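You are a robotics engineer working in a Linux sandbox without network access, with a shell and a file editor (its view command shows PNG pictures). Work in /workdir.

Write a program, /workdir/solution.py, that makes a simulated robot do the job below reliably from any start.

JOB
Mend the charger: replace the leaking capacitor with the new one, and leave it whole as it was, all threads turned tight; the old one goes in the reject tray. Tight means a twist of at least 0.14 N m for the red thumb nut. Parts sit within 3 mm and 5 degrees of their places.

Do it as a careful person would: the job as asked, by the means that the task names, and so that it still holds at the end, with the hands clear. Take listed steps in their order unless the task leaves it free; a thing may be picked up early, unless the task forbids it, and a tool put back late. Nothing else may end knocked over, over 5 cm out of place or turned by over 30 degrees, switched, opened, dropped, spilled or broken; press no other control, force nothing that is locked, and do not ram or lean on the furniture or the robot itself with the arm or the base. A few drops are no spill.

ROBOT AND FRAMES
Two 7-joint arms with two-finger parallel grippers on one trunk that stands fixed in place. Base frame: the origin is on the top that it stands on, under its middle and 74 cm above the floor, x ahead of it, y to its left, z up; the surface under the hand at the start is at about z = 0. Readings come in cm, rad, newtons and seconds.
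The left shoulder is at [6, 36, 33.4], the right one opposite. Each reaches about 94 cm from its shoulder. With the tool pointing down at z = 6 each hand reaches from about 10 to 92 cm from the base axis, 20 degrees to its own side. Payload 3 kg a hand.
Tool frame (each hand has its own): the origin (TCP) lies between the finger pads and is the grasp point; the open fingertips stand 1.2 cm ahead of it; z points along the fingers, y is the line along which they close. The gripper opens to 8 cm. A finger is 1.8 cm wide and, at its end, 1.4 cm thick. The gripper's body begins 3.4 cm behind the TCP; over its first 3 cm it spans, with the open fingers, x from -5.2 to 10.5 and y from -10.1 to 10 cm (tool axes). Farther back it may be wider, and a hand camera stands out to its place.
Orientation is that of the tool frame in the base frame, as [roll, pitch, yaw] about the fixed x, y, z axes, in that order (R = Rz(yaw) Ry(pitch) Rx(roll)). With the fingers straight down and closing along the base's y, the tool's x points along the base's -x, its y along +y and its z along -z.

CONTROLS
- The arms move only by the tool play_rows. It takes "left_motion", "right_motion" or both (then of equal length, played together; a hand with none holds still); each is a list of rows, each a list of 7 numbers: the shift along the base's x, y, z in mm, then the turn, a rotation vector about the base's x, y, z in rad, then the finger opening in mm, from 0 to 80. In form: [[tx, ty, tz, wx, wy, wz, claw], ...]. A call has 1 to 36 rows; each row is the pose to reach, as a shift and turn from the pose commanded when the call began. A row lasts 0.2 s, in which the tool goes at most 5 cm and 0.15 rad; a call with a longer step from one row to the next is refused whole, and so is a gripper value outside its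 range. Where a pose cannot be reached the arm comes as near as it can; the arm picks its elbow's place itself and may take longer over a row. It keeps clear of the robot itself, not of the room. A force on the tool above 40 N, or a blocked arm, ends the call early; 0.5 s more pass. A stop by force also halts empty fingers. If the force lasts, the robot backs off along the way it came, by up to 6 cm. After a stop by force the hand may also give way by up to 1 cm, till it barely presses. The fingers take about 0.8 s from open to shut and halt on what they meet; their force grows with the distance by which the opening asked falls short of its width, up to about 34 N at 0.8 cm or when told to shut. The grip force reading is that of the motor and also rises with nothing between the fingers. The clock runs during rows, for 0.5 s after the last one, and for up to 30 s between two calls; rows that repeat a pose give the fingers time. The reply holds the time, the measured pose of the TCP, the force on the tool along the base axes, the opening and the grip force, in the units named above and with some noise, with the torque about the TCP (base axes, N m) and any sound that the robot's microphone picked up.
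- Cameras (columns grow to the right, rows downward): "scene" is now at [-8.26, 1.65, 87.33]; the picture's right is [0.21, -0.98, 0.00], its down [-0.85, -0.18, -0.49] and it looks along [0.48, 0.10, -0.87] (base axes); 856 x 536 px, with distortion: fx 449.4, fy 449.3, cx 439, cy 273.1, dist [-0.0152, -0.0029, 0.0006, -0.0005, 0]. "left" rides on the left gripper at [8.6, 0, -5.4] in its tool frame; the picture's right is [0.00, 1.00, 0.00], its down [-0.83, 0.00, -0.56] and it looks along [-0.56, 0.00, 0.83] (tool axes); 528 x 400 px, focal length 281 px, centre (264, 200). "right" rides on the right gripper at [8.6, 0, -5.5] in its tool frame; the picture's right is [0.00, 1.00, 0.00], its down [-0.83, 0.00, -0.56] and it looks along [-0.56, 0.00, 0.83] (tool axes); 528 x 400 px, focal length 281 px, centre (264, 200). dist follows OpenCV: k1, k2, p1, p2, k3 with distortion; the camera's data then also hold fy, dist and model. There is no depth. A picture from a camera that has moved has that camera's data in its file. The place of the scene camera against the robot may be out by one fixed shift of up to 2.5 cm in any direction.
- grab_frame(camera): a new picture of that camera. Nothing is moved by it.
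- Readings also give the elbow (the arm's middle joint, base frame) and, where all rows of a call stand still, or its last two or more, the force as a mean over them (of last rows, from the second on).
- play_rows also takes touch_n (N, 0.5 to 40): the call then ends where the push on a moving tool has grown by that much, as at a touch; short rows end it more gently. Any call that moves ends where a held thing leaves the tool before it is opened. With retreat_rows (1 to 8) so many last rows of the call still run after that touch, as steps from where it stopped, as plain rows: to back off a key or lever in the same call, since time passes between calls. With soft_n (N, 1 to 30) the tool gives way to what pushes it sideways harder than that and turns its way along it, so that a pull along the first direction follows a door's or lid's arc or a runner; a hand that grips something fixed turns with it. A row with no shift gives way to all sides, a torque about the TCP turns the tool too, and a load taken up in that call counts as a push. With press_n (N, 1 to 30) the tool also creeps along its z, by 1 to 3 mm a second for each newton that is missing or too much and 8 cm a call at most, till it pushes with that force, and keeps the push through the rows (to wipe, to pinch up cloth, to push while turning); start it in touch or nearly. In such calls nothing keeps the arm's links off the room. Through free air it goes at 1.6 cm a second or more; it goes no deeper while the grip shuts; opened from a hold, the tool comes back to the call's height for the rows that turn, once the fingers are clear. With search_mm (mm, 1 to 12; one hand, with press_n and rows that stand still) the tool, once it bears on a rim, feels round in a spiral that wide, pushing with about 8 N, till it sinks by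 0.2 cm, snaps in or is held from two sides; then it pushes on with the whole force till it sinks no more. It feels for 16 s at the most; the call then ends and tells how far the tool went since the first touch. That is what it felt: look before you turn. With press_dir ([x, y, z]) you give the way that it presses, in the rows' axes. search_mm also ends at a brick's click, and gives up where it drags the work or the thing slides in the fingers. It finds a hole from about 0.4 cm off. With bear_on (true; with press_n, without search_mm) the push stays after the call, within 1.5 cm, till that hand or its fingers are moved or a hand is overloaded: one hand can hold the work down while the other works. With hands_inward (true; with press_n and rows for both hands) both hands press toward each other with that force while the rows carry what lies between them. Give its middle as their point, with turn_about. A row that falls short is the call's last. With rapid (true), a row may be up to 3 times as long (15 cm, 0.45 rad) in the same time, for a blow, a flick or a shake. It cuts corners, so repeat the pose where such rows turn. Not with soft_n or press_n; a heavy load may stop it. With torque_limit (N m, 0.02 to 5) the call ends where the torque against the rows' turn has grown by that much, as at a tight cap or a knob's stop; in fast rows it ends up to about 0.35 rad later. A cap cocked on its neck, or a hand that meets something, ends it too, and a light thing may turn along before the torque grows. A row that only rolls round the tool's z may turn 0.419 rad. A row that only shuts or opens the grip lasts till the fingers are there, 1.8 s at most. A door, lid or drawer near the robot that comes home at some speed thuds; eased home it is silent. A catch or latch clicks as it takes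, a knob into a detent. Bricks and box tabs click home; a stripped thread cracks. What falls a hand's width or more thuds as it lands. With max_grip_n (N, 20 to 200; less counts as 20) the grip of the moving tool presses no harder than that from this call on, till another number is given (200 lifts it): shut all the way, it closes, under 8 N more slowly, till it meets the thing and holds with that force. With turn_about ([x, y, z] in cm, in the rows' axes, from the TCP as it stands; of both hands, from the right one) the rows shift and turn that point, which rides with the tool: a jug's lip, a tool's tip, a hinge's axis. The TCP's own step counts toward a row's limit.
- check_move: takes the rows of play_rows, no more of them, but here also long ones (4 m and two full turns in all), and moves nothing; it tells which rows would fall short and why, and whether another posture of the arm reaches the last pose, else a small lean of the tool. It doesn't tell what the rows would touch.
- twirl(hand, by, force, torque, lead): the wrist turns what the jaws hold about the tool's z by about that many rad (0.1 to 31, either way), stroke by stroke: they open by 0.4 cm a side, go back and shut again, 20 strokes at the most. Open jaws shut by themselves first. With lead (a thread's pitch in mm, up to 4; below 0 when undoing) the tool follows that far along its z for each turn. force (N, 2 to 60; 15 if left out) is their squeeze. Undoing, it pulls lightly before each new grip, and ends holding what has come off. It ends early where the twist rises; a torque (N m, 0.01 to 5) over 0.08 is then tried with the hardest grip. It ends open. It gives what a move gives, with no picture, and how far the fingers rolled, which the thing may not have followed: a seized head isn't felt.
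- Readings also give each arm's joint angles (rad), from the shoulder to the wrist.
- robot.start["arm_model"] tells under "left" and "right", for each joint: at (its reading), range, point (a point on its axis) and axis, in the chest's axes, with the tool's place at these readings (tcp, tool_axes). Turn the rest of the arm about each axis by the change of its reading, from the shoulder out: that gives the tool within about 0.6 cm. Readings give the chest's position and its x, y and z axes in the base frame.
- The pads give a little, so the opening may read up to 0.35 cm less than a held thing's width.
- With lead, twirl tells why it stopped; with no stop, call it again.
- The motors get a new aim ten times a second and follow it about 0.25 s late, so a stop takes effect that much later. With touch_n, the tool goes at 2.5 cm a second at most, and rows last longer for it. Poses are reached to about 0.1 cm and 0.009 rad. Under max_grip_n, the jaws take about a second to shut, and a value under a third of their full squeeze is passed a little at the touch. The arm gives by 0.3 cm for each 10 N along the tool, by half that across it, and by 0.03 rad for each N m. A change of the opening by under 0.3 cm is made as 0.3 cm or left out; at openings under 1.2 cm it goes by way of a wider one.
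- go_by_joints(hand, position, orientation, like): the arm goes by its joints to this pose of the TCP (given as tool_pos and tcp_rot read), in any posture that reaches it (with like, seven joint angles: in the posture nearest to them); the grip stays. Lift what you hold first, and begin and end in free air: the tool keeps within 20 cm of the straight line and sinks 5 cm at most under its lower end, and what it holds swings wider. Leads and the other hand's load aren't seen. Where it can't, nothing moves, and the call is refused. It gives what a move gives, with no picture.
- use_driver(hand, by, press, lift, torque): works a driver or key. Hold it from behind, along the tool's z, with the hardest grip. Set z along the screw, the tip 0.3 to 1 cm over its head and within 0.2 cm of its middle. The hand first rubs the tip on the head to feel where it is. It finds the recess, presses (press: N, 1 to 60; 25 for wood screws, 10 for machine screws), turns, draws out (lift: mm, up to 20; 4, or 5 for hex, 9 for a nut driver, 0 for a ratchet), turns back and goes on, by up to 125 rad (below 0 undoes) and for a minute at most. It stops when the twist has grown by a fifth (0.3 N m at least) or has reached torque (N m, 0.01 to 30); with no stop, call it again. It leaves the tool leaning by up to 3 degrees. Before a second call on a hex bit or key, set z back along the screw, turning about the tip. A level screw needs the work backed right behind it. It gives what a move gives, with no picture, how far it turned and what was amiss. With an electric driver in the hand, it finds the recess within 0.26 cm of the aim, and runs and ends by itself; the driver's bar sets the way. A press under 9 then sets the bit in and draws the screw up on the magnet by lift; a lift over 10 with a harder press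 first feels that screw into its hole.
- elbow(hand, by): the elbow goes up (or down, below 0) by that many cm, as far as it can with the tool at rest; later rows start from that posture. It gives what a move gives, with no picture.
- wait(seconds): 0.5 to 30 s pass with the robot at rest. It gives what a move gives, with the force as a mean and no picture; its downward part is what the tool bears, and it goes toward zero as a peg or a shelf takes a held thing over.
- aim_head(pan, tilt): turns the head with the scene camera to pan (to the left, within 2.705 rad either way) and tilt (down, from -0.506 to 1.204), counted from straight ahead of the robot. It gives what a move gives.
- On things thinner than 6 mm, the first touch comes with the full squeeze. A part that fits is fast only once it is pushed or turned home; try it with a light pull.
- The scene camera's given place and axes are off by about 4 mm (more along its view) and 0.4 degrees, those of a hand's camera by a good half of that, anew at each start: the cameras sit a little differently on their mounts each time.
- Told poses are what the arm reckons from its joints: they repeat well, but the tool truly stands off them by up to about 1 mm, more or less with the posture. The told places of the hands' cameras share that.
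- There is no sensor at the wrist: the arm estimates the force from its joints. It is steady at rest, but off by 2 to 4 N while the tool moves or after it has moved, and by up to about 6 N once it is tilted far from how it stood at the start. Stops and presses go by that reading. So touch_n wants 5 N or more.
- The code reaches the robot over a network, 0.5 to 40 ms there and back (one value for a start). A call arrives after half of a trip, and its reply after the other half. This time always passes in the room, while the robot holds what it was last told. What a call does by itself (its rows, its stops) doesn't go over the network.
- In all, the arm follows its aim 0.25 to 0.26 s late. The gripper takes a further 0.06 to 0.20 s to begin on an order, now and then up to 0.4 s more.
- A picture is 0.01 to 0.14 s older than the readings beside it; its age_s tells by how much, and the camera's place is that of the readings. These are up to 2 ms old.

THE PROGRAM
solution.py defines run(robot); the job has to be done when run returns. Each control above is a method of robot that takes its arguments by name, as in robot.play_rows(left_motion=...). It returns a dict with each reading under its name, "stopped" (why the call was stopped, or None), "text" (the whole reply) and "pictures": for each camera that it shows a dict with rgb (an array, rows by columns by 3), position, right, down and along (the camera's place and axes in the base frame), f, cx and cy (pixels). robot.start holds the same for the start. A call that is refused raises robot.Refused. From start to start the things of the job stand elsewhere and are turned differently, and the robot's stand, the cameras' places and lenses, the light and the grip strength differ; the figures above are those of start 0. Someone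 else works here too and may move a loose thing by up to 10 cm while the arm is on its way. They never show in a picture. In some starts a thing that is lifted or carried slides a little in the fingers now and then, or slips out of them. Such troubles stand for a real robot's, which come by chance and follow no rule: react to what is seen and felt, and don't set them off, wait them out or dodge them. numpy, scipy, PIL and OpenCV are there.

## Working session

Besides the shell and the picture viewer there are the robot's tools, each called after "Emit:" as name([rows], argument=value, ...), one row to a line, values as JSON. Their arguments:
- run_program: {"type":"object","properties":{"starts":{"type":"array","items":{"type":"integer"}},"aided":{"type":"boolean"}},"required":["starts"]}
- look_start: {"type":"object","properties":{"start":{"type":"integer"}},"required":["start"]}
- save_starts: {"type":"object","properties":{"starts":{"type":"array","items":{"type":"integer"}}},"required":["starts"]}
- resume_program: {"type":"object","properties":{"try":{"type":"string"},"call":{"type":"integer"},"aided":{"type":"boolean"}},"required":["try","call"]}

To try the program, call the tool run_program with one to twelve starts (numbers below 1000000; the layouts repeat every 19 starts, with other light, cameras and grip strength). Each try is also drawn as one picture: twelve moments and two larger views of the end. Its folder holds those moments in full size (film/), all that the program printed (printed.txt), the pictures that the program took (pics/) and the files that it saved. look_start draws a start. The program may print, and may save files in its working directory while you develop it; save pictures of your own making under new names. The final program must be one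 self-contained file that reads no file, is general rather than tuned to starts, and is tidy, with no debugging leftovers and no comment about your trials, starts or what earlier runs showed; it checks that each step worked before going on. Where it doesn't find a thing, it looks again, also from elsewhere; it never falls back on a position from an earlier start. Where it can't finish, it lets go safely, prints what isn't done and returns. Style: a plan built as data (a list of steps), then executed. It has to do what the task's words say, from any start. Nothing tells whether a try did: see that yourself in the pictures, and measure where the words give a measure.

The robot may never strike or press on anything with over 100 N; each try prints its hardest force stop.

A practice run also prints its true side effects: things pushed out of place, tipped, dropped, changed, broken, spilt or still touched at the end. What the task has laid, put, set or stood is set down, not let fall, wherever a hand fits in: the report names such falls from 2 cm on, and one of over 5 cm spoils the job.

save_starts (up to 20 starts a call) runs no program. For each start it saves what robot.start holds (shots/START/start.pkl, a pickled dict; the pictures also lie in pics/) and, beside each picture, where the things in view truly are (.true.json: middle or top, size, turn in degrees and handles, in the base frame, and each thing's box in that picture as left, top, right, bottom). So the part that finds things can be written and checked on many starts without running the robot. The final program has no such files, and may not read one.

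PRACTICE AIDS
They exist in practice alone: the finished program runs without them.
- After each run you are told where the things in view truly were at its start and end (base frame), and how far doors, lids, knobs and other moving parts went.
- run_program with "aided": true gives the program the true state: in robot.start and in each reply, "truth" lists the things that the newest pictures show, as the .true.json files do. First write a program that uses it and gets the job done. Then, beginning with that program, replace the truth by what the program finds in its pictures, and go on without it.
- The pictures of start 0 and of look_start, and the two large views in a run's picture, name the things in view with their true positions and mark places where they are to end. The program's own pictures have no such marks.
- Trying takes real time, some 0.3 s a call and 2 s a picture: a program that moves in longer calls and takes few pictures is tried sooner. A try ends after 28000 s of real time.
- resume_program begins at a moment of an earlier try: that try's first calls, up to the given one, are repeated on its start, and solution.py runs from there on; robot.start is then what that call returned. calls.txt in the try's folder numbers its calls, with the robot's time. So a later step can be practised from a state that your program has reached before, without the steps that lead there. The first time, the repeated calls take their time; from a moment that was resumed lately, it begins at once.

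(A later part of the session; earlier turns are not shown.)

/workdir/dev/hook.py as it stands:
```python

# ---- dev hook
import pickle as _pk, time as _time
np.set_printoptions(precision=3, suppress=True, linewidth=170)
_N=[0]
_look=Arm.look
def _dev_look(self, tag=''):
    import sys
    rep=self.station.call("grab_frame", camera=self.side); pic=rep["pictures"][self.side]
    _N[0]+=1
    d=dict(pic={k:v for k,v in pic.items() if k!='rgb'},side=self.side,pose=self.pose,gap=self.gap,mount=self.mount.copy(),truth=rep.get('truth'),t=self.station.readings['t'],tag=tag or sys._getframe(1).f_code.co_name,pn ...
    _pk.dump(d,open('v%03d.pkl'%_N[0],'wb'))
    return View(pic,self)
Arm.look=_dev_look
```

```bash
cd /workdir && ls && cat build.sh && wc -l src/*.py dev/*.py
```

```text
__pycache__
build.sh
dev
mk.sh
pics
runs
shots
solution.py
src
start0
#!/bin/bash
# build.sh -> clean solution; build.sh x.py ... -> with dev hook and extra files
cd /workdir
if [ $# = 0 ]; then cat src/*.py > solution.py; else (cat src/*.py dev/hook.py; for f in "$@"; do cat dev/$f; done) > solution.py; fi
python3 -m py_compile solution.py
   86 src/a_head.py
  176 src/b_arm.py
    5 src/c_view.py
   17 dev/d1.py
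   22 dev/e1.py
   15 dev/e2.py
   23 dev/e3.py
   16 dev/e4.py
   23 dev/e5.py
   14 dev/hook.py
  114 dev/lib0.py
   16 dev/mont.py
  527 total
```

```bash
cd /workdir && cat src/a_head.py src/b_arm.py src/c_view.py dev/hook.py dev/d1.py
```

```text
"""Mend the charger: swap the leaking capacitor for the new one and close it up again.

The right hand does the work. The left hand takes the new capacitor off the bench and passes
it over end first, so that the right hand holds it upright. Everything is found with the hand
cameras, by fitting the outlines of the parts to the pictures.

Lengths are in cm and angles in rad. A pose is a 4 x 4 matrix in the base frame.
"""
import itertools
import math
from collections import namedtuple

import cv2
import numpy as np
from scipy.ndimage import distance_transform_edt, map_coordinates
from scipy.optimize import least_squares
from scipy.spatial.transform import Rotation


class Trouble(Exception):
    """Something did not work; the step may be tried again."""


# ---------------------------------------------------------------- poses

deg = math.radians
FLIP = np.diag([-1.0, 1.0, -1.0, 1.0])


def shift(x=0.0, y=0.0, z=0.0):
    pose = np.eye(4)
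    pose[:3, 3] = x, y, z
    return pose


def turn(x=0.0, y=0.0, z=0.0):
    """The turn by a rotation vector."""
    pose = np.eye(4)
    pose[:3, :3] = Rotation.from_rotvec([x, y, z]).as_matrix()
    return pose


def nudge(step):
    """The pose of a shift (first three numbers) and a turn (last three)."""
    return shift(*step[:3]) @ turn(*step[3:])


def inverse(pose):
    return np.linalg.inv(pose)


def place_of(pose):
    return pose[:3, 3].copy()


def turn_of(pose):
    return Rotation.from_matrix(pose[:3, :3]).as_rotvec()


def yaw_of(pose):
    return math.atan2(pose[1, 0], pose[0, 0])


def carry(pose, points):
    return np.asarray(points, float) @ pose[:3, :3].T + pose[:3, 3]


def level(x, y, z, yaw):
    return shift(x, y, z) @ turn(z=yaw)


def at_height(pose, z):
    return shift(z=z - pose[2, 3]) @ pose


def apart(a, b):
    """Distance and angle between two poses."""
    return np.linalg.norm(a[:3, 3] - b[:3, 3]), np.linalg.norm(turn_of(a @ inverse(b)))


def unit(vector):
    return vector / np.maximum(np.linalg.norm(vector, axis=-1, keepdims=True), 1e-9)


def wrap(angle, period=2 * math.pi):
    return (angle + period / 2) % period - period / 2


# ---------------------------------------------------------------- arms

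class Linkage:
    """An arm's joints, from the model that the robot gives."""

    def __init__(self, start, side):
        model, chest = start["arm_model"][side], np.array(start["chest position"])
        self.rest = np.array(model["at"])
        self.limits = np.array(model["range"])
        self.points = np.array(model["point"]) + chest
        self.axes = np.array(model["axis"])
        self.tool = shift(*(np.array(model["tcp"]) + chest))
        self.tool[:3, :3] = np.array(model["tool_axes"]).T
        self.shoulder = self.points[0]
        self.outward = math.copysign(1.0, self.shoulder[1])

    def forward(self, joints):
        """The tool's pose, and how far the elbow is swung outward from upright."""
        pose, points = np.eye(4), []
        turns = Rotation.from_rotvec(self.axes * (joints - self.rest)[:, None]).as_matrix()
        for rotation, point in zip(turns, self.points):
            points.append(carry(pose, point))
            link = shift(*(point - rotation @ point))
            link[:3, :3] = rotation
            pose = pose @ link
        to_wrist, to_elbow = unit(points[5] - self.shoulder), points[3] - self.shoulder
        left = unit(np.cross([0, 0, 1], to_wrist))
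        swing = math.atan2(to_elbow @ left, to_elbow @ np.cross(to_wrist, left))
        return pose @ self.tool, self.outward * swing

    def bearing(self, pose):
        """The first joint's angle that points the arm at the wrist of this tool pose."""
        wrist = carry(pose, [0, 0, -21]) - self.shoulder
        return -self.outward * math.atan2(wrist[1], wrist[0])

    def solve(self, pose, swing, seed):
        """Joints near the seed for a tool pose and an elbow swing, or None."""
        def misfit(joints):
            tool, swung = self.forward(joints)
            return np.r_[place_of(tool) - place_of(pose), 20 * turn_of(tool @ inverse(pose)),
                         5 * (swung - swing)]
        low, high = self.limits[:, 0] + 0.05, self.limits[:, 1] - 0.05
        found = least_squares(misfit, np.clip(seed, low + 0.01, high - 0.01), bounds=(low, high),
                              max_nfev=40)
        return found.x if found.cost < 0.01 else None


class Station:
    """The robot and its newest readings."""

    def __init__(self, robot):
        self.robot, self.readings = robot, robot.start

    def call(self, control, **arguments):
        try:
            reply = getattr(self.robot, control)(**arguments)
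        except self.robot.Refused as refusal:
            raise Trouble(f"{control} was refused: {refusal}") from refusal
        self.readings = {**self.readings, **reply}
        return reply


class Arm:
    """One arm with its gripper and its camera."""

    ROLL_MIDDLE = -0.78     # the middle of the last joint's range
    SWING = deg(25)         # an elbow swung outward keeps clear of the trunk and the other arm

    def __init__(self, station, side):
        self.station, self.side = station, side
        self.linkage = Linkage(station.robot.start, side)
        self.opening = min(8.0, self.gap)
        self.mount = np.zeros(6)    # how the camera truly sits against its told place

    def read(self, name):
        return np.array(self.station.readings[f"{self.side}_{name}"], float)

    @property
    def pose(self):
        pose = shift(*self.read("tool_pos"))
        pose[:3, :3] = Rotation.from_euler("xyz", self.read("tcp_rot")).as_matrix()
        return pose

    @property
    def gap(self):
        return float(self.read("finger_gap"))

    @property
    def roll(self):
        """The last joint's angle from its middle, counted about the tool's z."""
        return -self.linkage.outward * (self.read("joint angles")[6] - self.ROLL_MIDDLE)

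    def look(self):
        picture = self.station.call("grab_frame", camera=self.side)["pictures"][self.side]
        return View(picture, self)

    def path(self, goals, stride):
        """Rows from the present pose through the goals, rolling the way the wrist has room."""
        origin = start = self.pose
        roll, rows = self.roll, []
        for goal in goals:
            axis = np.cross(start[:3, 2], goal[:3, 2])
            lean = math.atan2(np.linalg.norm(axis), start[:3, 2] @ goal[:3, 2])
            leaning = unit(axis) * lean
            twist = yaw_of(inverse(turn(*leaning) @ start) @ goal)
            roll -= self.linkage.outward * (self.linkage.bearing(goal) - self.linkage.bearing(start))
            if abs(roll + twist) > math.pi:
                twist -= math.copysign(2 * math.pi, roll + twist)
            roll += twist
            way = place_of(goal) - place_of(start)
            count = math.ceil(max(np.linalg.norm(way) / stride, (lean + abs(twist)) / 0.14, 1))
            for part in np.r_[np.arange(1, count + 1) / count, 1.0]:
                pose = turn(*(leaning * part)) @ start @ turn(z=twist * part)
                pose[:3, 3] = place_of(start) + way * part
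                rows.append(pose)
            start = goal
        return origin, rows

    def row(self, origin, pose):
        step = 10 * (place_of(pose) - place_of(origin))
        return [float(v) for v in (*step, *turn_of(pose @ inverse(origin)), 10 * self.opening)]

    def play(self, rows, **options):
        return self.station.call("play_rows", **{f"{self.side}_motion": rows}, **options)

    def move(self, *goals, stride=3.5, touch=None):
        """Go through the goals in straight lines. With touch, tell whether something was met."""
        origin, poses = self.path(goals, stride)
        options = {"touch_n": touch} if touch else {}
        for first in range(0, len(poses), 36):
            batch = poses[first:first + 36]
            reply = self.play([self.row(origin, pose) for pose in batch], **options)
            if reply["stopped"] and touch:
                return True
            if reply["stopped"]:
                raise Trouble(f"the {self.side} hand was stopped: {reply['stopped']}")
            if "out of reach" in reply["text"] and apart(self.pose, batch[-1])[0] > 0.5:
                raise Trouble(f"the {self.side} hand cannot reach {place_of(batch[-1]).round()}")
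            origin = batch[-1]
        return False

    def settle(self, goal, within=0.02):
        """Take up what the joints' friction has left of a move."""
        for _ in range(4):
            distance, angle = apart(self.pose, goal)
            if distance < within and angle < within / 8:
                return
            self.move(goal)

    def can_reach(self, *goals):
        origin, poses = self.path(goals, 3.5)
        picked = np.linspace(0, len(poses) - 1, min(len(poses), 24)).round().astype(int)
        rows = [self.row(origin, poses[i]) for i in picked]
        reply = self.station.call("check_move", **{f"{self.side}_motion": rows})
        return "fall short" not in reply["text"]

    def grip(self, opening):
        """Set the opening and tell the gap that results."""
        self.opening = opening
        self.play([self.row(np.eye(4), np.eye(4))] * 2)
        return self.gap

    def swing_elbow(self, swing=SWING, leaning_back=False):
        """Bring the elbow to its outward place, in free air."""
        joints, pose = self.read("joint angles"), self.pose
        if abs(self.linkage.forward(joints)[1] - swing) < deg(10) and (joints[1] < 0) == leaning_back:
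            return
        side = -1 if leaning_back else 1
        seed = np.r_[self.linkage.bearing(pose) - side, 0.5 * side, side, joints[3:]]
        like = self.linkage.solve(pose, swing, seed)
        if like is not None:
            self.station.call("go_by_joints", hand=self.side, like=like.tolist(),
                              position=self.read("tool_pos").tolist(),
                              orientation=self.read("tcp_rot").tolist())


class View:
    def __init__(self, picture, arm):
        pass

# ---- dev hook
import pickle as _pk, time as _time
np.set_printoptions(precision=3, suppress=True, linewidth=170)
_N=[0]
_look=Arm.look
def _dev_look(self, tag=''):
    import sys
    rep=self.station.call("grab_frame", camera=self.side); pic=rep["pictures"][self.side]
    _N[0]+=1
    d=dict(pic={k:v for k,v in pic.items() if k!='rgb'},side=self.side,pose=self.pose,gap=self.gap,mount=self.mount.copy(),truth=rep.get('truth'),t=self.station.readings['t'],tag=tag or sys._getframe(1).f_code.co_name,png=cv2.imencode('.png',pic['rgb'])[1])
    _pk.dump(d,open('v%03d.pkl'%_N[0],'wb'))
    return View(pic,self)
Arm.look=_dev_look
def run(robot):
    st=Station(robot); L,R=Arm(st,'left'),Arm(st,'right')
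    J=lambda a,t='':print(t,a.side,a.read('joint angles'),'sw %.0f'%math.degrees(a.linkage.forward(a.read('joint angles'))[1]),st.readings['t'])
    nuts=[t['centre'] for t in robot.start['truth'] if t['name']=='red thumb nut']; c=np.mean(nuts,0)
    L.move(level(38,40,32,0)@FLIP,level(30,62,24,deg(45))@FLIP); L.swing_elbow(leaning_back=True); J(L)
    R.move(level(36,-2,32,deg(90))@FLIP); R.swing_elbow(); J(R)
    def cam(x,y,z,yaw,tilt): return level(x,y,z,deg(yaw))@turn(y=deg(tilt))@FLIP@shift(-8.6,0,5.45)
    for s in [(26,-6,40,90,25),(30,17,35,90,5),(38,12,35,180,10)]:
        R.move(cam(*s)); R.look('survey'); J(R)
    for yaw,back,z in((225,5,21.5),(180,3,25),(135,7,21.5),(90,9,22),(45,4,26),(5,5,21.5)):
        g=level(c[0],c[1],z,deg(yaw))@shift(-back)@FLIP@shift(-8.6,0,5.45)
        R.move(g); R.look('calib')
    J(R)
    for g in (level(c[0],c[1]-5.8,16,deg(90))@FLIP,level(c[0],c[1]-5.8,13,deg(90))@FLIP):
        R.move(g); e=[place_of(R.pose)-place_of(g)]
        for i in range(3): R.move(g); e.append(place_of(R.pose)-place_of(g))
        print(*e,apart(R.pose,g))
```

Emit:
run_program(starts=[0,1,2], aided=true)

```text
start 0: the program ran to its end; ended at 41 s after 30 calls; force stops 0; side effects: none; picture: runs/017_start0/film.png
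truly, at the start (base frame, cm): regulator board middle [32.8, 15.0, 7.9], turned -90.0 degrees; slotted guard middle [32.8, 15.0, 9.5], turned -90.0 degrees; new capacitor middle [24.1, 18.1, 1.5], turned 151.0 degrees; red thumb nut middle [32.8, 20.8, 10.9], turned -90.0 degrees; red thumb nut middle [32.8, 9.2, 10.9], turned -90.0 degrees; leaking capacitor middle [32.8, 15.0, 4.2], turned -90.0 degrees; reject tray top [38.5, -1.2, 0.4], turned 97.0 degrees; charger leaflet middle [56.7, 16.7, 13.3], turned -89.0 degrees; reject tray middle [38.5, -1.2, 1.4], turned -83.0 degrees; charger middle [36.0, 15.0, 5.6], turned -90.0 degrees; red plug middle [36.3, -26.2, 0.7], turned -20.0 degrees; yellow plug middle [32.6, -23.4, 0.7], turned -20.0 degrees; capacitor holder middle [25.1, 0.4, 0.6], turned -119.0 degrees; black plug middle [28.7, -24.2, 0.7], turned -20.0 degrees
truly, at the end (base frame, cm): regulator board middle [32.8, 15.0, 7.9], turned -90.0 degrees; spacer sleeve middle [32.8, 9.2, 8.5], turned -90.0 degrees; slotted guard middle [32.8, 15.0, 9.5], turned -90.0 degrees; new capacitor middle [24.1, 18.1, 1.5], turned 151.0 degrees; red thumb nut middle [32.8, 20.8, 10.9], turned -90.0 degrees; red thumb nut middle [32.8, 9.2, 10.9], turned -90.0 degrees; charger middle [36.0, 15.0, 5.6], turned -90.0 degrees; reject tray middle [38.5, -1.2, 1.4], turned -83.0 degrees; capacitor holder middle [25.1, 0.4, 0.6], turned -119.0 degrees; charger leaflet middle [56.7, 16.7, 13.3], turned -89.0 degrees; white plug middle [25.0, -25.4, 0.7], turned -20.0 degrees
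 left [-0.138 -0.602 -0.737  2.782 -0.508  0.894  0.34 ] sw 24 4.8
 right [-1.223  0.508  2.155  2.377 -0.476  1.107 -0.349] sw 27 12.4
 right [-1.042  0.262  2.239  2.25  -0.333  1.494 -0.22 ] sw 13 13.9
 right [-1.297 -0.555  2.339  1.574  0.368  1.271 -0.593] sw -23 16.3
 right [-1.154  0.003  2.292  2.229 -0.215  0.852 -1.868] sw 0 19.7
 right [-1.045 -0.813  1.963  1.981  0.909  1.009  0.382] sw -42 31.6
[ 0.04  0.03 -0.06] [ 0.05  0.03 -0.06] [-0.05  0.    0.06] [0.02 0.02 0.05] (np.float64(0.05744562646538246), np.float64(0.008295193523775507))
[-0.05 -0.09 -0.05] [0.04 0.05 0.04] [-0.04  0.01 -0.07] [0.06 0.04 0.04] (np.float64(0.0824621125123549), np.float64(0.005992652651026246))

start 1: the program ran to its end; ended at 41 s after 30 calls; force stops 0; side effects: none; picture: runs/017_start1/film.png
truly, at the start (base frame, cm): regulator board middle [22.8, 15.0, 7.9], turned -90.0 degrees; slotted guard middle [22.8, 15.0, 9.5], turned -90.0 degrees; new capacitor middle [12.3, 9.3, 1.5], turned 173.0 degrees; red thumb nut middle [22.8, 20.8, 10.9], turned -90.0 degrees; red thumb nut middle [22.8, 9.2, 10.9], turned -90.0 degrees; reject tray top [34.2, -1.0, 0.4], turned 89.0 degrees; charger leaflet middle [51.0, 14.0, 13.3], turned -89.0 degrees; reject tray middle [34.2, -1.0, 1.4], turned -91.0 degrees; charger middle [26.0, 15.0, 5.6], turned -90.0 degrees; capacitor holder middle [17.8, -5.0, 0.6], turned -72.0 degrees
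truly, at the end (base frame, cm): regulator board middle [22.8, 15.0, 7.9], turned -90.0 degrees; spacer sleeve middle [22.8, 9.2, 8.5], turned -90.0 degrees; slotted guard middle [22.8, 15.0, 9.5], turned -90.0 degrees; new capacitor middle [12.3, 9.3, 1.5], turned 173.0 degrees; red thumb nut middle [22.8, 20.8, 10.9], turned -90.0 degrees; red thumb nut middle [22.8, 9.2, 10.9], turned -90.0 degrees; charger middle [26.0, 15.0, 5.6], turned -90.0 degrees; capacitor holder middle [17.8, -5.0, 0.6], turned -72.0 degrees; reject tray middle [34.2, -1.0, 1.4], turned -91.0 degrees; charger leaflet middle [51.0, 14.0, 13.3], turned -89.0 degrees; black plug middle [18.7, -24.2, 0.7], turned -20.0 degrees; white plug middle [15.0, -25.4, 0.7], turned -20.0 degrees
 left [-0.103 -0.616 -0.764  2.775 -0.536  0.913  0.363] sw 26 4.2
 right [-1.222  0.508  2.154  2.377 -0.468  1.107 -0.356] sw 27 11.8
 right [-1.049  0.26   2.246  2.248 -0.337  1.494 -0.215] sw 13 13.3
 right [-1.279 -0.562  2.316  1.576  0.38   1.276 -0.602] sw -24 15.7
 right [-1.18   0.     2.316  2.227 -0.209  0.853 -1.873] sw -0 19.1
 right [-0.815 -0.649  1.963  2.154  0.808  0.89   0.567] sw -34 31.1
[-0.05  0.04  0.03] [-0.04 -0.05 -0.04] [-0.04 -0.05 -0.04] [0.06 0.04 0.07] (np.float64(0.1004987562112087), np.float64(0.0031255486975243565))
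[-0.01 -0.01 -0.03] [-0.02  0.   -0.03] [0.04 0.02 0.01] [0.04 0.02 0.01] (np.float64(0.0458257569495582), np.float64(0.0031255486975243565))

start 2: the program ran to its end; ended at 41 s after 30 calls; force stops 0; side effects: none; picture: runs/017_start2/film.png
truly, at the start (base frame, cm): regulator board middle [32.8, 15.0, 7.9], turned -90.0 degrees; slotted guard middle [32.8, 15.0, 9.5], turned -90.0 degrees; new capacitor middle [25.0, -8.4, 1.5], turned 135.0 degrees; red thumb nut middle [32.8, 20.8, 10.9], turned -90.0 degrees; red thumb nut middle [32.8, 9.2, 10.9], turned -90.0 degrees; leaking capacitor middle [32.8, 15.0, 4.2], turned -90.0 degrees; reject tray top [41.8, -3.3, 0.4], turned 97.0 degrees; charger middle [36.0, 15.0, 5.6], turned -90.0 degrees; charger leaflet middle [59.4, 10.4, 13.3], turned -90.0 degrees; wiring chart middle [64.9, -48.0, 13.3], turned -90.0 degrees; reject tray middle [41.8, -3.3, 1.4], turned -83.0 degrees; red plug middle [36.3, -26.2, 0.7], turned -20.0 degrees
truly, at the end (base frame, cm): regulator board middle [32.8, 15.0, 7.9], turned -90.0 degrees; spacer sleeve middle [32.8, 9.2, 8.5], turned -90.0 degrees; slotted guard middle [32.8, 15.0, 9.5], turned -90.0 degrees; new capacitor middle [25.0, -8.4, 1.5], turned 135.0 degrees; red thumb nut middle [32.8, 20.8, 10.9], turned -90.0 degrees; red thumb nut middle [32.8, 9.2, 10.9], turned -90.0 degrees; charger middle [36.0, 15.0, 5.6], turned -90.0 degrees; capacitor holder middle [19.2, 8.4, 0.6], turned -92.0 degrees; reject tray middle [41.8, -3.3, 1.4], turned -83.0 degrees; charger leaflet middle [59.4, 10.4, 13.3], turned -90.0 degrees; white plug middle [25.0, -25.4, 0.7], turned -20.0 degrees
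 left [-0.133 -0.6   -0.735  2.775 -0.501  0.906  0.34 ] sw 24 4.5
 right [-1.229  0.506  2.157  2.379 -0.468  1.101 -0.361] sw 27 11.9
 right [-1.056  0.262  2.251  2.251 -0.337  1.491 -0.211] sw 13 13.4
 right [-1.288 -0.56   2.328  1.574  0.374  1.272 -0.6  ] sw -24 15.8
 right [-1.134  0.003  2.272  2.229 -0.211  0.852 -1.873] sw 0 19.2
 right [-1.049 -0.813  1.965  1.979  0.915  1.014  0.382] sw -42 31.1
[-0.03  0.07 -0.03] [ 0.01  0.   -0.04] [ 0.01 -0.03  0.08] [ 0.   -0.01 -0.01] (np.float64(0.014142135623730649), np.float64(0.00910328910598126))
[-0.02  0.   -0.04] [-0.03 -0.02  0.08] [-0.02  0.01 -0.04] [ 0.08 -0.02 -0.05] (np.float64(0.09643650760993432), np.float64(0.005020657189248671))
```

```bash
cd /workdir && ls runs/017_start0 runs/017_start0/pics | head -70 && cat dev/mont.py && ls -la --time-style=full-iso runs/017_start*/printed.txt
```

```text
runs/017_start0:
calls.txt
film
film.png
pics
printed.txt
solution.py
v001.pkl
v002.pkl
v003.pkl
v004.pkl
v005.pkl
v006.pkl
v007.pkl
v008.pkl
v009.pkl

runs/017_start0/pics:
000_left.json
000_left.png
000_right.json
000_right.png
000_scene.json
000_scene.png
008_right.json
008_right.png
010_right.json
010_right.png
013_right.json
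013_right.png
015_right.json
015_right.png
017_right.json
017_right.png
020_right.json
020_right.png
022_right.json
022_right.png
024_right.json
024_right.png
027_right.json
027_right.png
import sys,cv2,numpy as np
# mont.py out cols scale rot files...
out,cols,sc,rot=sys.argv[1],int(sys.argv[2]),float(sys.argv[3]),int(sys.argv[4])
ims=[]
for f in sys.argv[5:]:
    crop=None
    if ':' in f: f,c=f.split(':'); crop=[int(x) for x in c.split(',')]
    im=cv2.imread(f)
    if crop: im=im[crop[1]:crop[3],crop[0]:crop[2]]
    if rot: im=im[::-1,::-1].copy()
    im=cv2.resize(im,None,fx=sc,fy=sc,interpolation=cv2.INTER_CUBIC if sc>1 else cv2.INTER_AREA)
    cv2.putText(im,f.split('/')[-1][:-4],(4,14),0,0.5,(0,255,255),1); ims.append(im)
H=max(i.shape[0] for i in ims);W=max(i.shape[1] for i in ims)
ims=[cv2.copyMakeBorder(i,0,H-i.shape[0],0,W-i.shape[1],0) for i in ims]
while len(ims)%cols: ims.append(np.zeros_like(ims[0]))
cv2.imwrite(out,np.vstack([np.hstack(ims[i:i+cols]) for i in range(0,len(ims),cols)]))
-rw-r--r-- 1 agent agent 699 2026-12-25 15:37:27.291761574 +0000 runs/017_start0/printed.txt
-rw-r--r-- 1 agent agent 701 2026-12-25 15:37:27.479761582 +0000 runs/017_start1/printed.txt
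-rw-r--r-- 1 agent agent 709 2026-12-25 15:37:27.255761572 +0000 runs/017_start2/printed.txt
```

```bash
cd /workdir && python3 dev/mont.py /tmp/m.png 3 1 0 runs/017_start0/pics/0{08,10,13,15,17,20,22,24,27}_right.png
```

```text
(no output)
```

View /tmp/m.png

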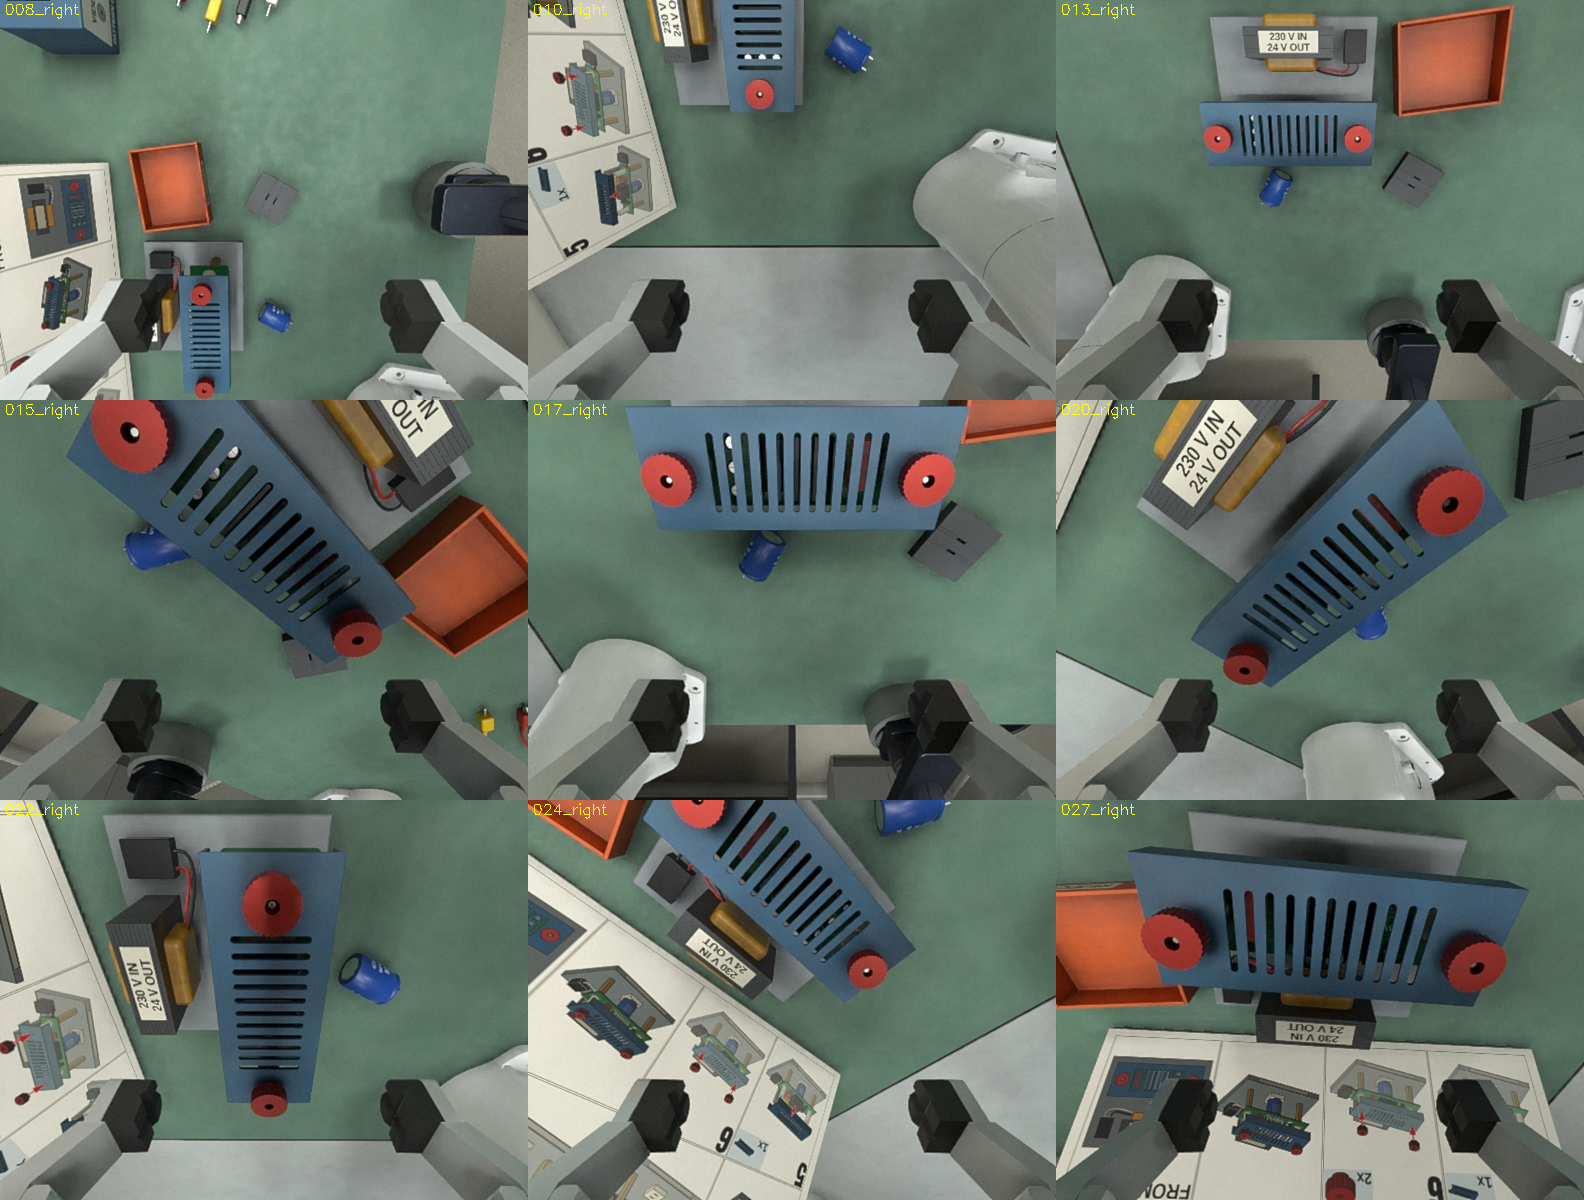

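```bash
cd /workdir && python3 -c "
import pickle
d=pickle.load(open('runs/017_start0/v005.pkl','rb'))
print(d['pic']); print(d['pose'])
for t in d['truth']: print(t)
"; tail -5 runs/015_start0/calls.txt; cat dev/lib0.py | head -120
```

```text
{'position': array([35.78, 14.98, 25.02]), 'right': array([-1.0e-04, -1.0e+00,  5.1e-03]), 'down': array([-0.8241,  0.003 ,  0.5664]), 'along': array([-0.5664, -0.0041, -0.8242]), 'f': 281.2, 'cx': 264.0, 'cy': 200.0, 'age_s': 0.031}
[[ 9.99995500e-01  1.67778481e-05 -2.99994858e-03  2.71600000e+01]
 [ 1.69406589e-21 -9.99984361e-01 -5.59262444e-03  1.50300000e+01]
 [-2.99999550e-03  5.59259927e-03 -9.99979861e-01  1.96200000e+01]
 [ 0.00000000e+00  0.00000000e+00  0.00000000e+00  1.00000000e+00]]
{'name': 'regulator board', 'centre': [32.8, 15.0, 7.9], 'size': [14.4, 4.8, 2.5], 'yaw': -90.0, 'tilt': 0, 'foot_top_z': [6.7, 9.2]}
{'name': 'slotted guard', 'centre': [32.8, 15.0, 9.5], 'size': [14.8, 5.5, 1.6], 'yaw': -90.0, 'tilt': 0, 'foot_top_z': [8.7, 10.3]}
{'name': 'new capacitor', 'centre': [24.1, 18.1, 1.5], 'size': [3.0, 3.0, 4.7], 'yaw': 151.0, 'tilt': 90, 'foot_top_z': [0.0, 3.0]}
{'name': 'red thumb nut', 'centre': [32.8, 20.8, 10.9], 'size': [2.2, 2.2, 1.4], 'yaw': -90.0, 'tilt': 0, 'foot_top_z': [10.2, 11.6]}
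{'name': 'red thumb nut', 'centre': [32.8, 9.2, 10.9], 'size': [2.2, 2.2, 1.4], 'yaw': -90.0, 'tilt': 0, 'foot_top_z': [10.2, 11.6]}
{'name': 'leaking capacitor', 'centre': [32.8, 15.0, 4.2], 'size': [3.0, 3.0, 4.7], 'yaw': -90.0, 'tilt': 0, 'foot_top_z': [1.8, 6.5]}
{'name': 'reject tray', 'top': [38.5, -1.2, 0.4], 'size': [10.0, 8.0], 'yaw': 97.0}
{'name': 'charger', 'centre': [36.0, 15.0, 5.6], 'size': [17.0, 14.0, 11.3], 'yaw': -90.0, 'tilt': 0, 'foot_top_z': [0.0, 11.3]}
{'name': 'capacitor holder', 'centre': [25.1, 0.4, 0.6], 'size': [5.6, 5.6, 1.2], 'yaw': -119.0, 'tilt': 0, 'foot_top_z': [0.0, 1.2]}
{'name': 'reject tray', 'centre': [38.5, -1.2, 1.4], 'size': [11.0, 9.0, 2.8], 'yaw': -83.0, 'tilt': 0, 'foot_top_z': [0.0, 2.8]}
{'name': 'charger leaflet', 'centre': [56.7, 16.7, 13.3], 'size': [42.0, 19.3, 26.5], 'yaw': -89.0, 'tilt': 0, 'foot_top_z': [0.0, 26.5]}
{'name': 'yellow plug', 'centre': [32.6, -23.4, 0.7], 'size': [1.4, 1.4, 5.1], 'yaw': -20.0, 'tilt': 90, 'foot_top_z': [0.0, 1.4]}
{'name': 'black plug', 'centre': [28.7, -24.2, 0.7], 'size': [1.4, 1.4, 4.6], 'yaw': -20.0, 'tilt': 90, 'foot_top_z': [0.0, 1.4]}
{'name': 'white plug', 'centre': [25.0, -25.4, 0.7], 'size': [1.4, 1.4, 5.1], 'yaw': -20.0, 'tilt': 90, 'foot_top_z': [0.0, 1.4]}
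185 506.3 s play_rows
186 507.2 s play_rows
187 508.0 s play_rows
188 509.1 s play_rows
189 510.4 s play_rows
import math, time
import numpy as np, cv2
from scipy.spatial.transform import Rotation as Rot

DOWN = np.array([[-1.,0,0],[0,1,0],[0,0,-1]])
def Rz(a): return Rot.from_euler('z',a).as_matrix()
def Ry(a): return Rot.from_euler('y',a).as_matrix()
def Rx(a): return Rot.from_euler('x',a).as_matrix()
def unit(v): v=np.asarray(v,float); return v/np.linalg.norm(v)
D=math.radians
np.set_printoptions(precision=3,suppress=True,linewidth=160)

class Bot:
    def __init__(s, robot):
        s.r=robot; s.last=robot.start; s.gap={h:min(80,robot.start[h+'_finger_gap']*10) for h in('left','right')}
        s.cmd={h:s.pose(h) for h in('left','right')}
    def pose(s,h):
        return np.array(s.last[h+'_tool_pos'],float), Rot.from_euler('xyz',s.last[h+'_tcp_rot']).as_matrix()
    def call(s,name,**k):
        r=getattr(s.r,name)(**k)
        if 'left_tool_pos' in r: s.last=r
        return r
    def rep(s,h,tag=''):
        l=s.last
        print(tag,'t',l['t'],'pos',l[h+'_tool_pos'],'rot',l[h+'_tcp_rot'],'F',l[h+'_contact_force'],'T',l[h+'_torque'],'gap',l[h+'_finger_gap'],l[h+'_finger_force'],'j7',l[h+'_joint angles'][6])
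    def sync(s,h): s.cmd[h]=s.pose(h)
    def move(s,h,p=None,R=None,gap=None,step=3.5,rstep=0.13,hold=0,check=True,**k):
        p0,R0=s.cmd[h]
        p=p0 if p is None else np.array(p,float); R=R0 if R is None else R
        if gap is not None: s.gap[h]=gap
        ax=np.cross(R0[:,2],R[:,2]); an=math.atan2(np.linalg.norm(ax),R0[:,2]@R[:,2])
        sw=ax/np.linalg.norm(ax)*an if an>1e-6 else np.zeros(3)
        M=(Rot.from_rotvec(sw).as_matrix()@R0).T@R; tw=math.atan2(M[1,0],M[0,0])
        sh=np.array([6,36 if h=='left' else -36]); sg=1 if h=='right' else -1
        az=lambda p,R:math.atan2(*((p-21*R[:,2])[:2]-sh)[::-1])
        j7=s.last[h+'_joint angles'][6]+sg*(az(p,R)-az(p0,R0))
        tw=min((tw,tw+2*math.pi,tw-2*math.pi),key=lambda t:abs(j7+sg*t+0.785))
        d=p-p0
        n=max(1,int(math.ceil(max(np.linalg.norm(d)/step,(an+abs(tw))/rstep))))
        if np.linalg.norm(d)<1e-6 and an<1e-6: n=max(1,int(math.ceil(abs(tw)/0.38)))
        fr=[(i+1)/n for i in range(n)]+[1.0]*hold
        at=lambda f:Rot.from_rotvec(sw*f).as_matrix()@R0@Rz(tw*f)
        f0=0
        while fr:
            ch,fr=fr[:36],fr[36:]
            rows=[[*(d*(f-f0)*10),*Rot.from_matrix(at(f)@at(f0).T).as_rotvec(),s.gap[h]] for f in ch]
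            rows=[[float(x) for x in r] for r in rows]
            r=s.call('play_rows',**{h+'_motion':rows},**k)
            f0=ch[-1]
            if r['stopped']:
                s.sync(h); print('STOP',r['stopped'][:70])
                if not k: raise RuntimeError('stopped')
                return r
        s.cmd[h]=(p,R)
        if any(x in k for x in('press_n','soft_n')): s.sync(h)
        elif check:
            pm,Rm=s.pose(h)
            if np.linalg.norm(pm-p)>0.6 or Rot.from_matrix(Rm@R.T).magnitude()>0.05:
                s.rep(h); print(extra(r)); raise RuntimeError('short')
        return r
    def joints(s,h,p,R,**k):
        r=s.call('go_by_joints',hand=h,position=[float(x) for x in p],orientation=[float(x) for x in Rot.from_matrix(R).as_euler('xyz')],**k)
        s.sync(h); return r
    def grab(s,cam):
        r=s.r.grab_frame(camera=cam)
        return r['pictures'][cam]
CAM_P=np.array([8.6,0,-5.45]); 
CAM_R=np.array([[0,1,0],[-.8274,0,-.5617],[-.5617,0,.8274]]).T
def tool_for_cam(cp,target,down_hint):
    a=unit(np.array(target,float)-cp); d=np.array(down_hint,float); d=unit(d-a*(a@d)); r=np.cross(d,a)
    R=np.stack([r,d,a],1)@CAM_R.T
    return np.array(cp)-R@CAM_P,R
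def truth(r,name):
    return [(t.get('centre'),t.get('yaw'),t.get('tilt')) for t in r.get('truth',[]) if name in t['name']]
def extra(r):
    std=('t:','left_','right_','chest','head pan','left joints','right joints')
    return ' | '.join(l for l in r['text'].split('\n') if not l.startswith(std))
def stroke(b,h,ang,gap_open,gap_shut,lead=0.1,**k):
    """open, turn back by -ang, shut, turn by ang (about base z)"""
    n=int(math.ceil(abs(ang)/0.41)); dz=lead*10*ang/(2*math.pi)
    rows=[[0,0,0,0,0,0,gap_open]]+[[0,0,0,0,0,-ang*(i+1)/n,gap_open] for i in range(n)]+[[0,0,0,0,0,-ang,gap_open],[0,0,0,0,0,-ang,gap_shut]]
    rows+=[[0,0,dz*(i+1)/n,0,0,-ang+ang*(i+1)/n,gap_shut] for i in range(n)]
    r=b.call('play_rows',**{h+'_motion':rows},**k); p,R=b.cmd[h]; b.cmd[h]=(p+[0,0,dz/10],R); b.gap[h]=gap_shut
    return r
def helpers(robot,b,h):
    def T(*n):
        r=robot.grab_frame(camera=h); print('   ',[(k,truth(r,k)) for k in n])
    def down(x,y,z,g):
        b.move(h,[x,y,17]); b.move(h,[x,y,z+1.0]); b.move(h,[x,y,z-1.0],touch_n=6,step=.3); b.rep(h,'touch'); b.move(h,gap=g)
    return T,down
from scipy.optimize import least_squares
class Kin:
    def __init__(s,start,h):
        m=start['arm_model'][h]; s.h=h; s.o=np.array(start['chest position']); s.at=np.array(m['at']); s.rng=np.array(m['range'])
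        s.pt=np.array(m['point'])+s.o; s.ax=np.array(m['axis']); s.tcp=np.array(m['tcp'])+s.o; s.R0=np.array(m['tool_axes']).T
        s.out=1 if h=='left' else -1
    def fk(s,q):
        R=np.eye(3); t=np.zeros(3); P=[]
        for Rj,p in zip(Rot.from_rotvec(s.ax*(q-s.at)[:,None]).as_matrix(),s.pt):
            P.append(R@p+t); t=t+R@(p-Rj@p); R=R@Rj
        return R@s.tcp+t,R@s.R0,np.array(P)
    def swivel(s,P):
        u=unit(P[5]-P[1]); side=unit(np.cross([0,0,1],u)); e=P[3]-P[1]
        return s.out*math.atan2(e@side,e@np.cross(u,side))
    def ik(s,p,R,sw,q0=None):
        def res(q):
            a,b,P=s.fk(q); return np.r_[a-p,20*Rot.from_matrix(b@R.T).as_rotvec(),5*(s.swivel(P)-sw)]
        az=math.atan2(p[1]-s.pt[0,1],p[0]-s.pt[0,0])*s.ax[0,2]
        best=None
        for q in ([q0] if q0 is not None else [[az-.9,.5,1,2,0,1,j] for j in(-.8,-2.6,1)]):
            r=least_squares(res,np.clip(q,s.rng[:,0]+.05,s.rng[:,1]-.05),bounds=(s.rng[:,0]+.03,s.rng[:,1]-.03),max_nfev=60)
            if best is None or r.cost<best.cost: best=r
            if r.cost<1e-4: break
        return best.x,best.cost
```

```bash
cd /workdir && ls shots/0 shots/0/pics && python3 dev/mont.py /tmp/m.png 5 0.6 0 $(for i in $(seq 0 18); do echo shots/$i/pics/000_right.png; done)
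```

```text
shots/0:
pics
start.pkl

shots/0/pics:
000_left.json
000_left.png
000_left.true.json
000_right.json
000_right.png
000_right.true.json
000_scene.json
000_scene.png
000_scene.true.json
```

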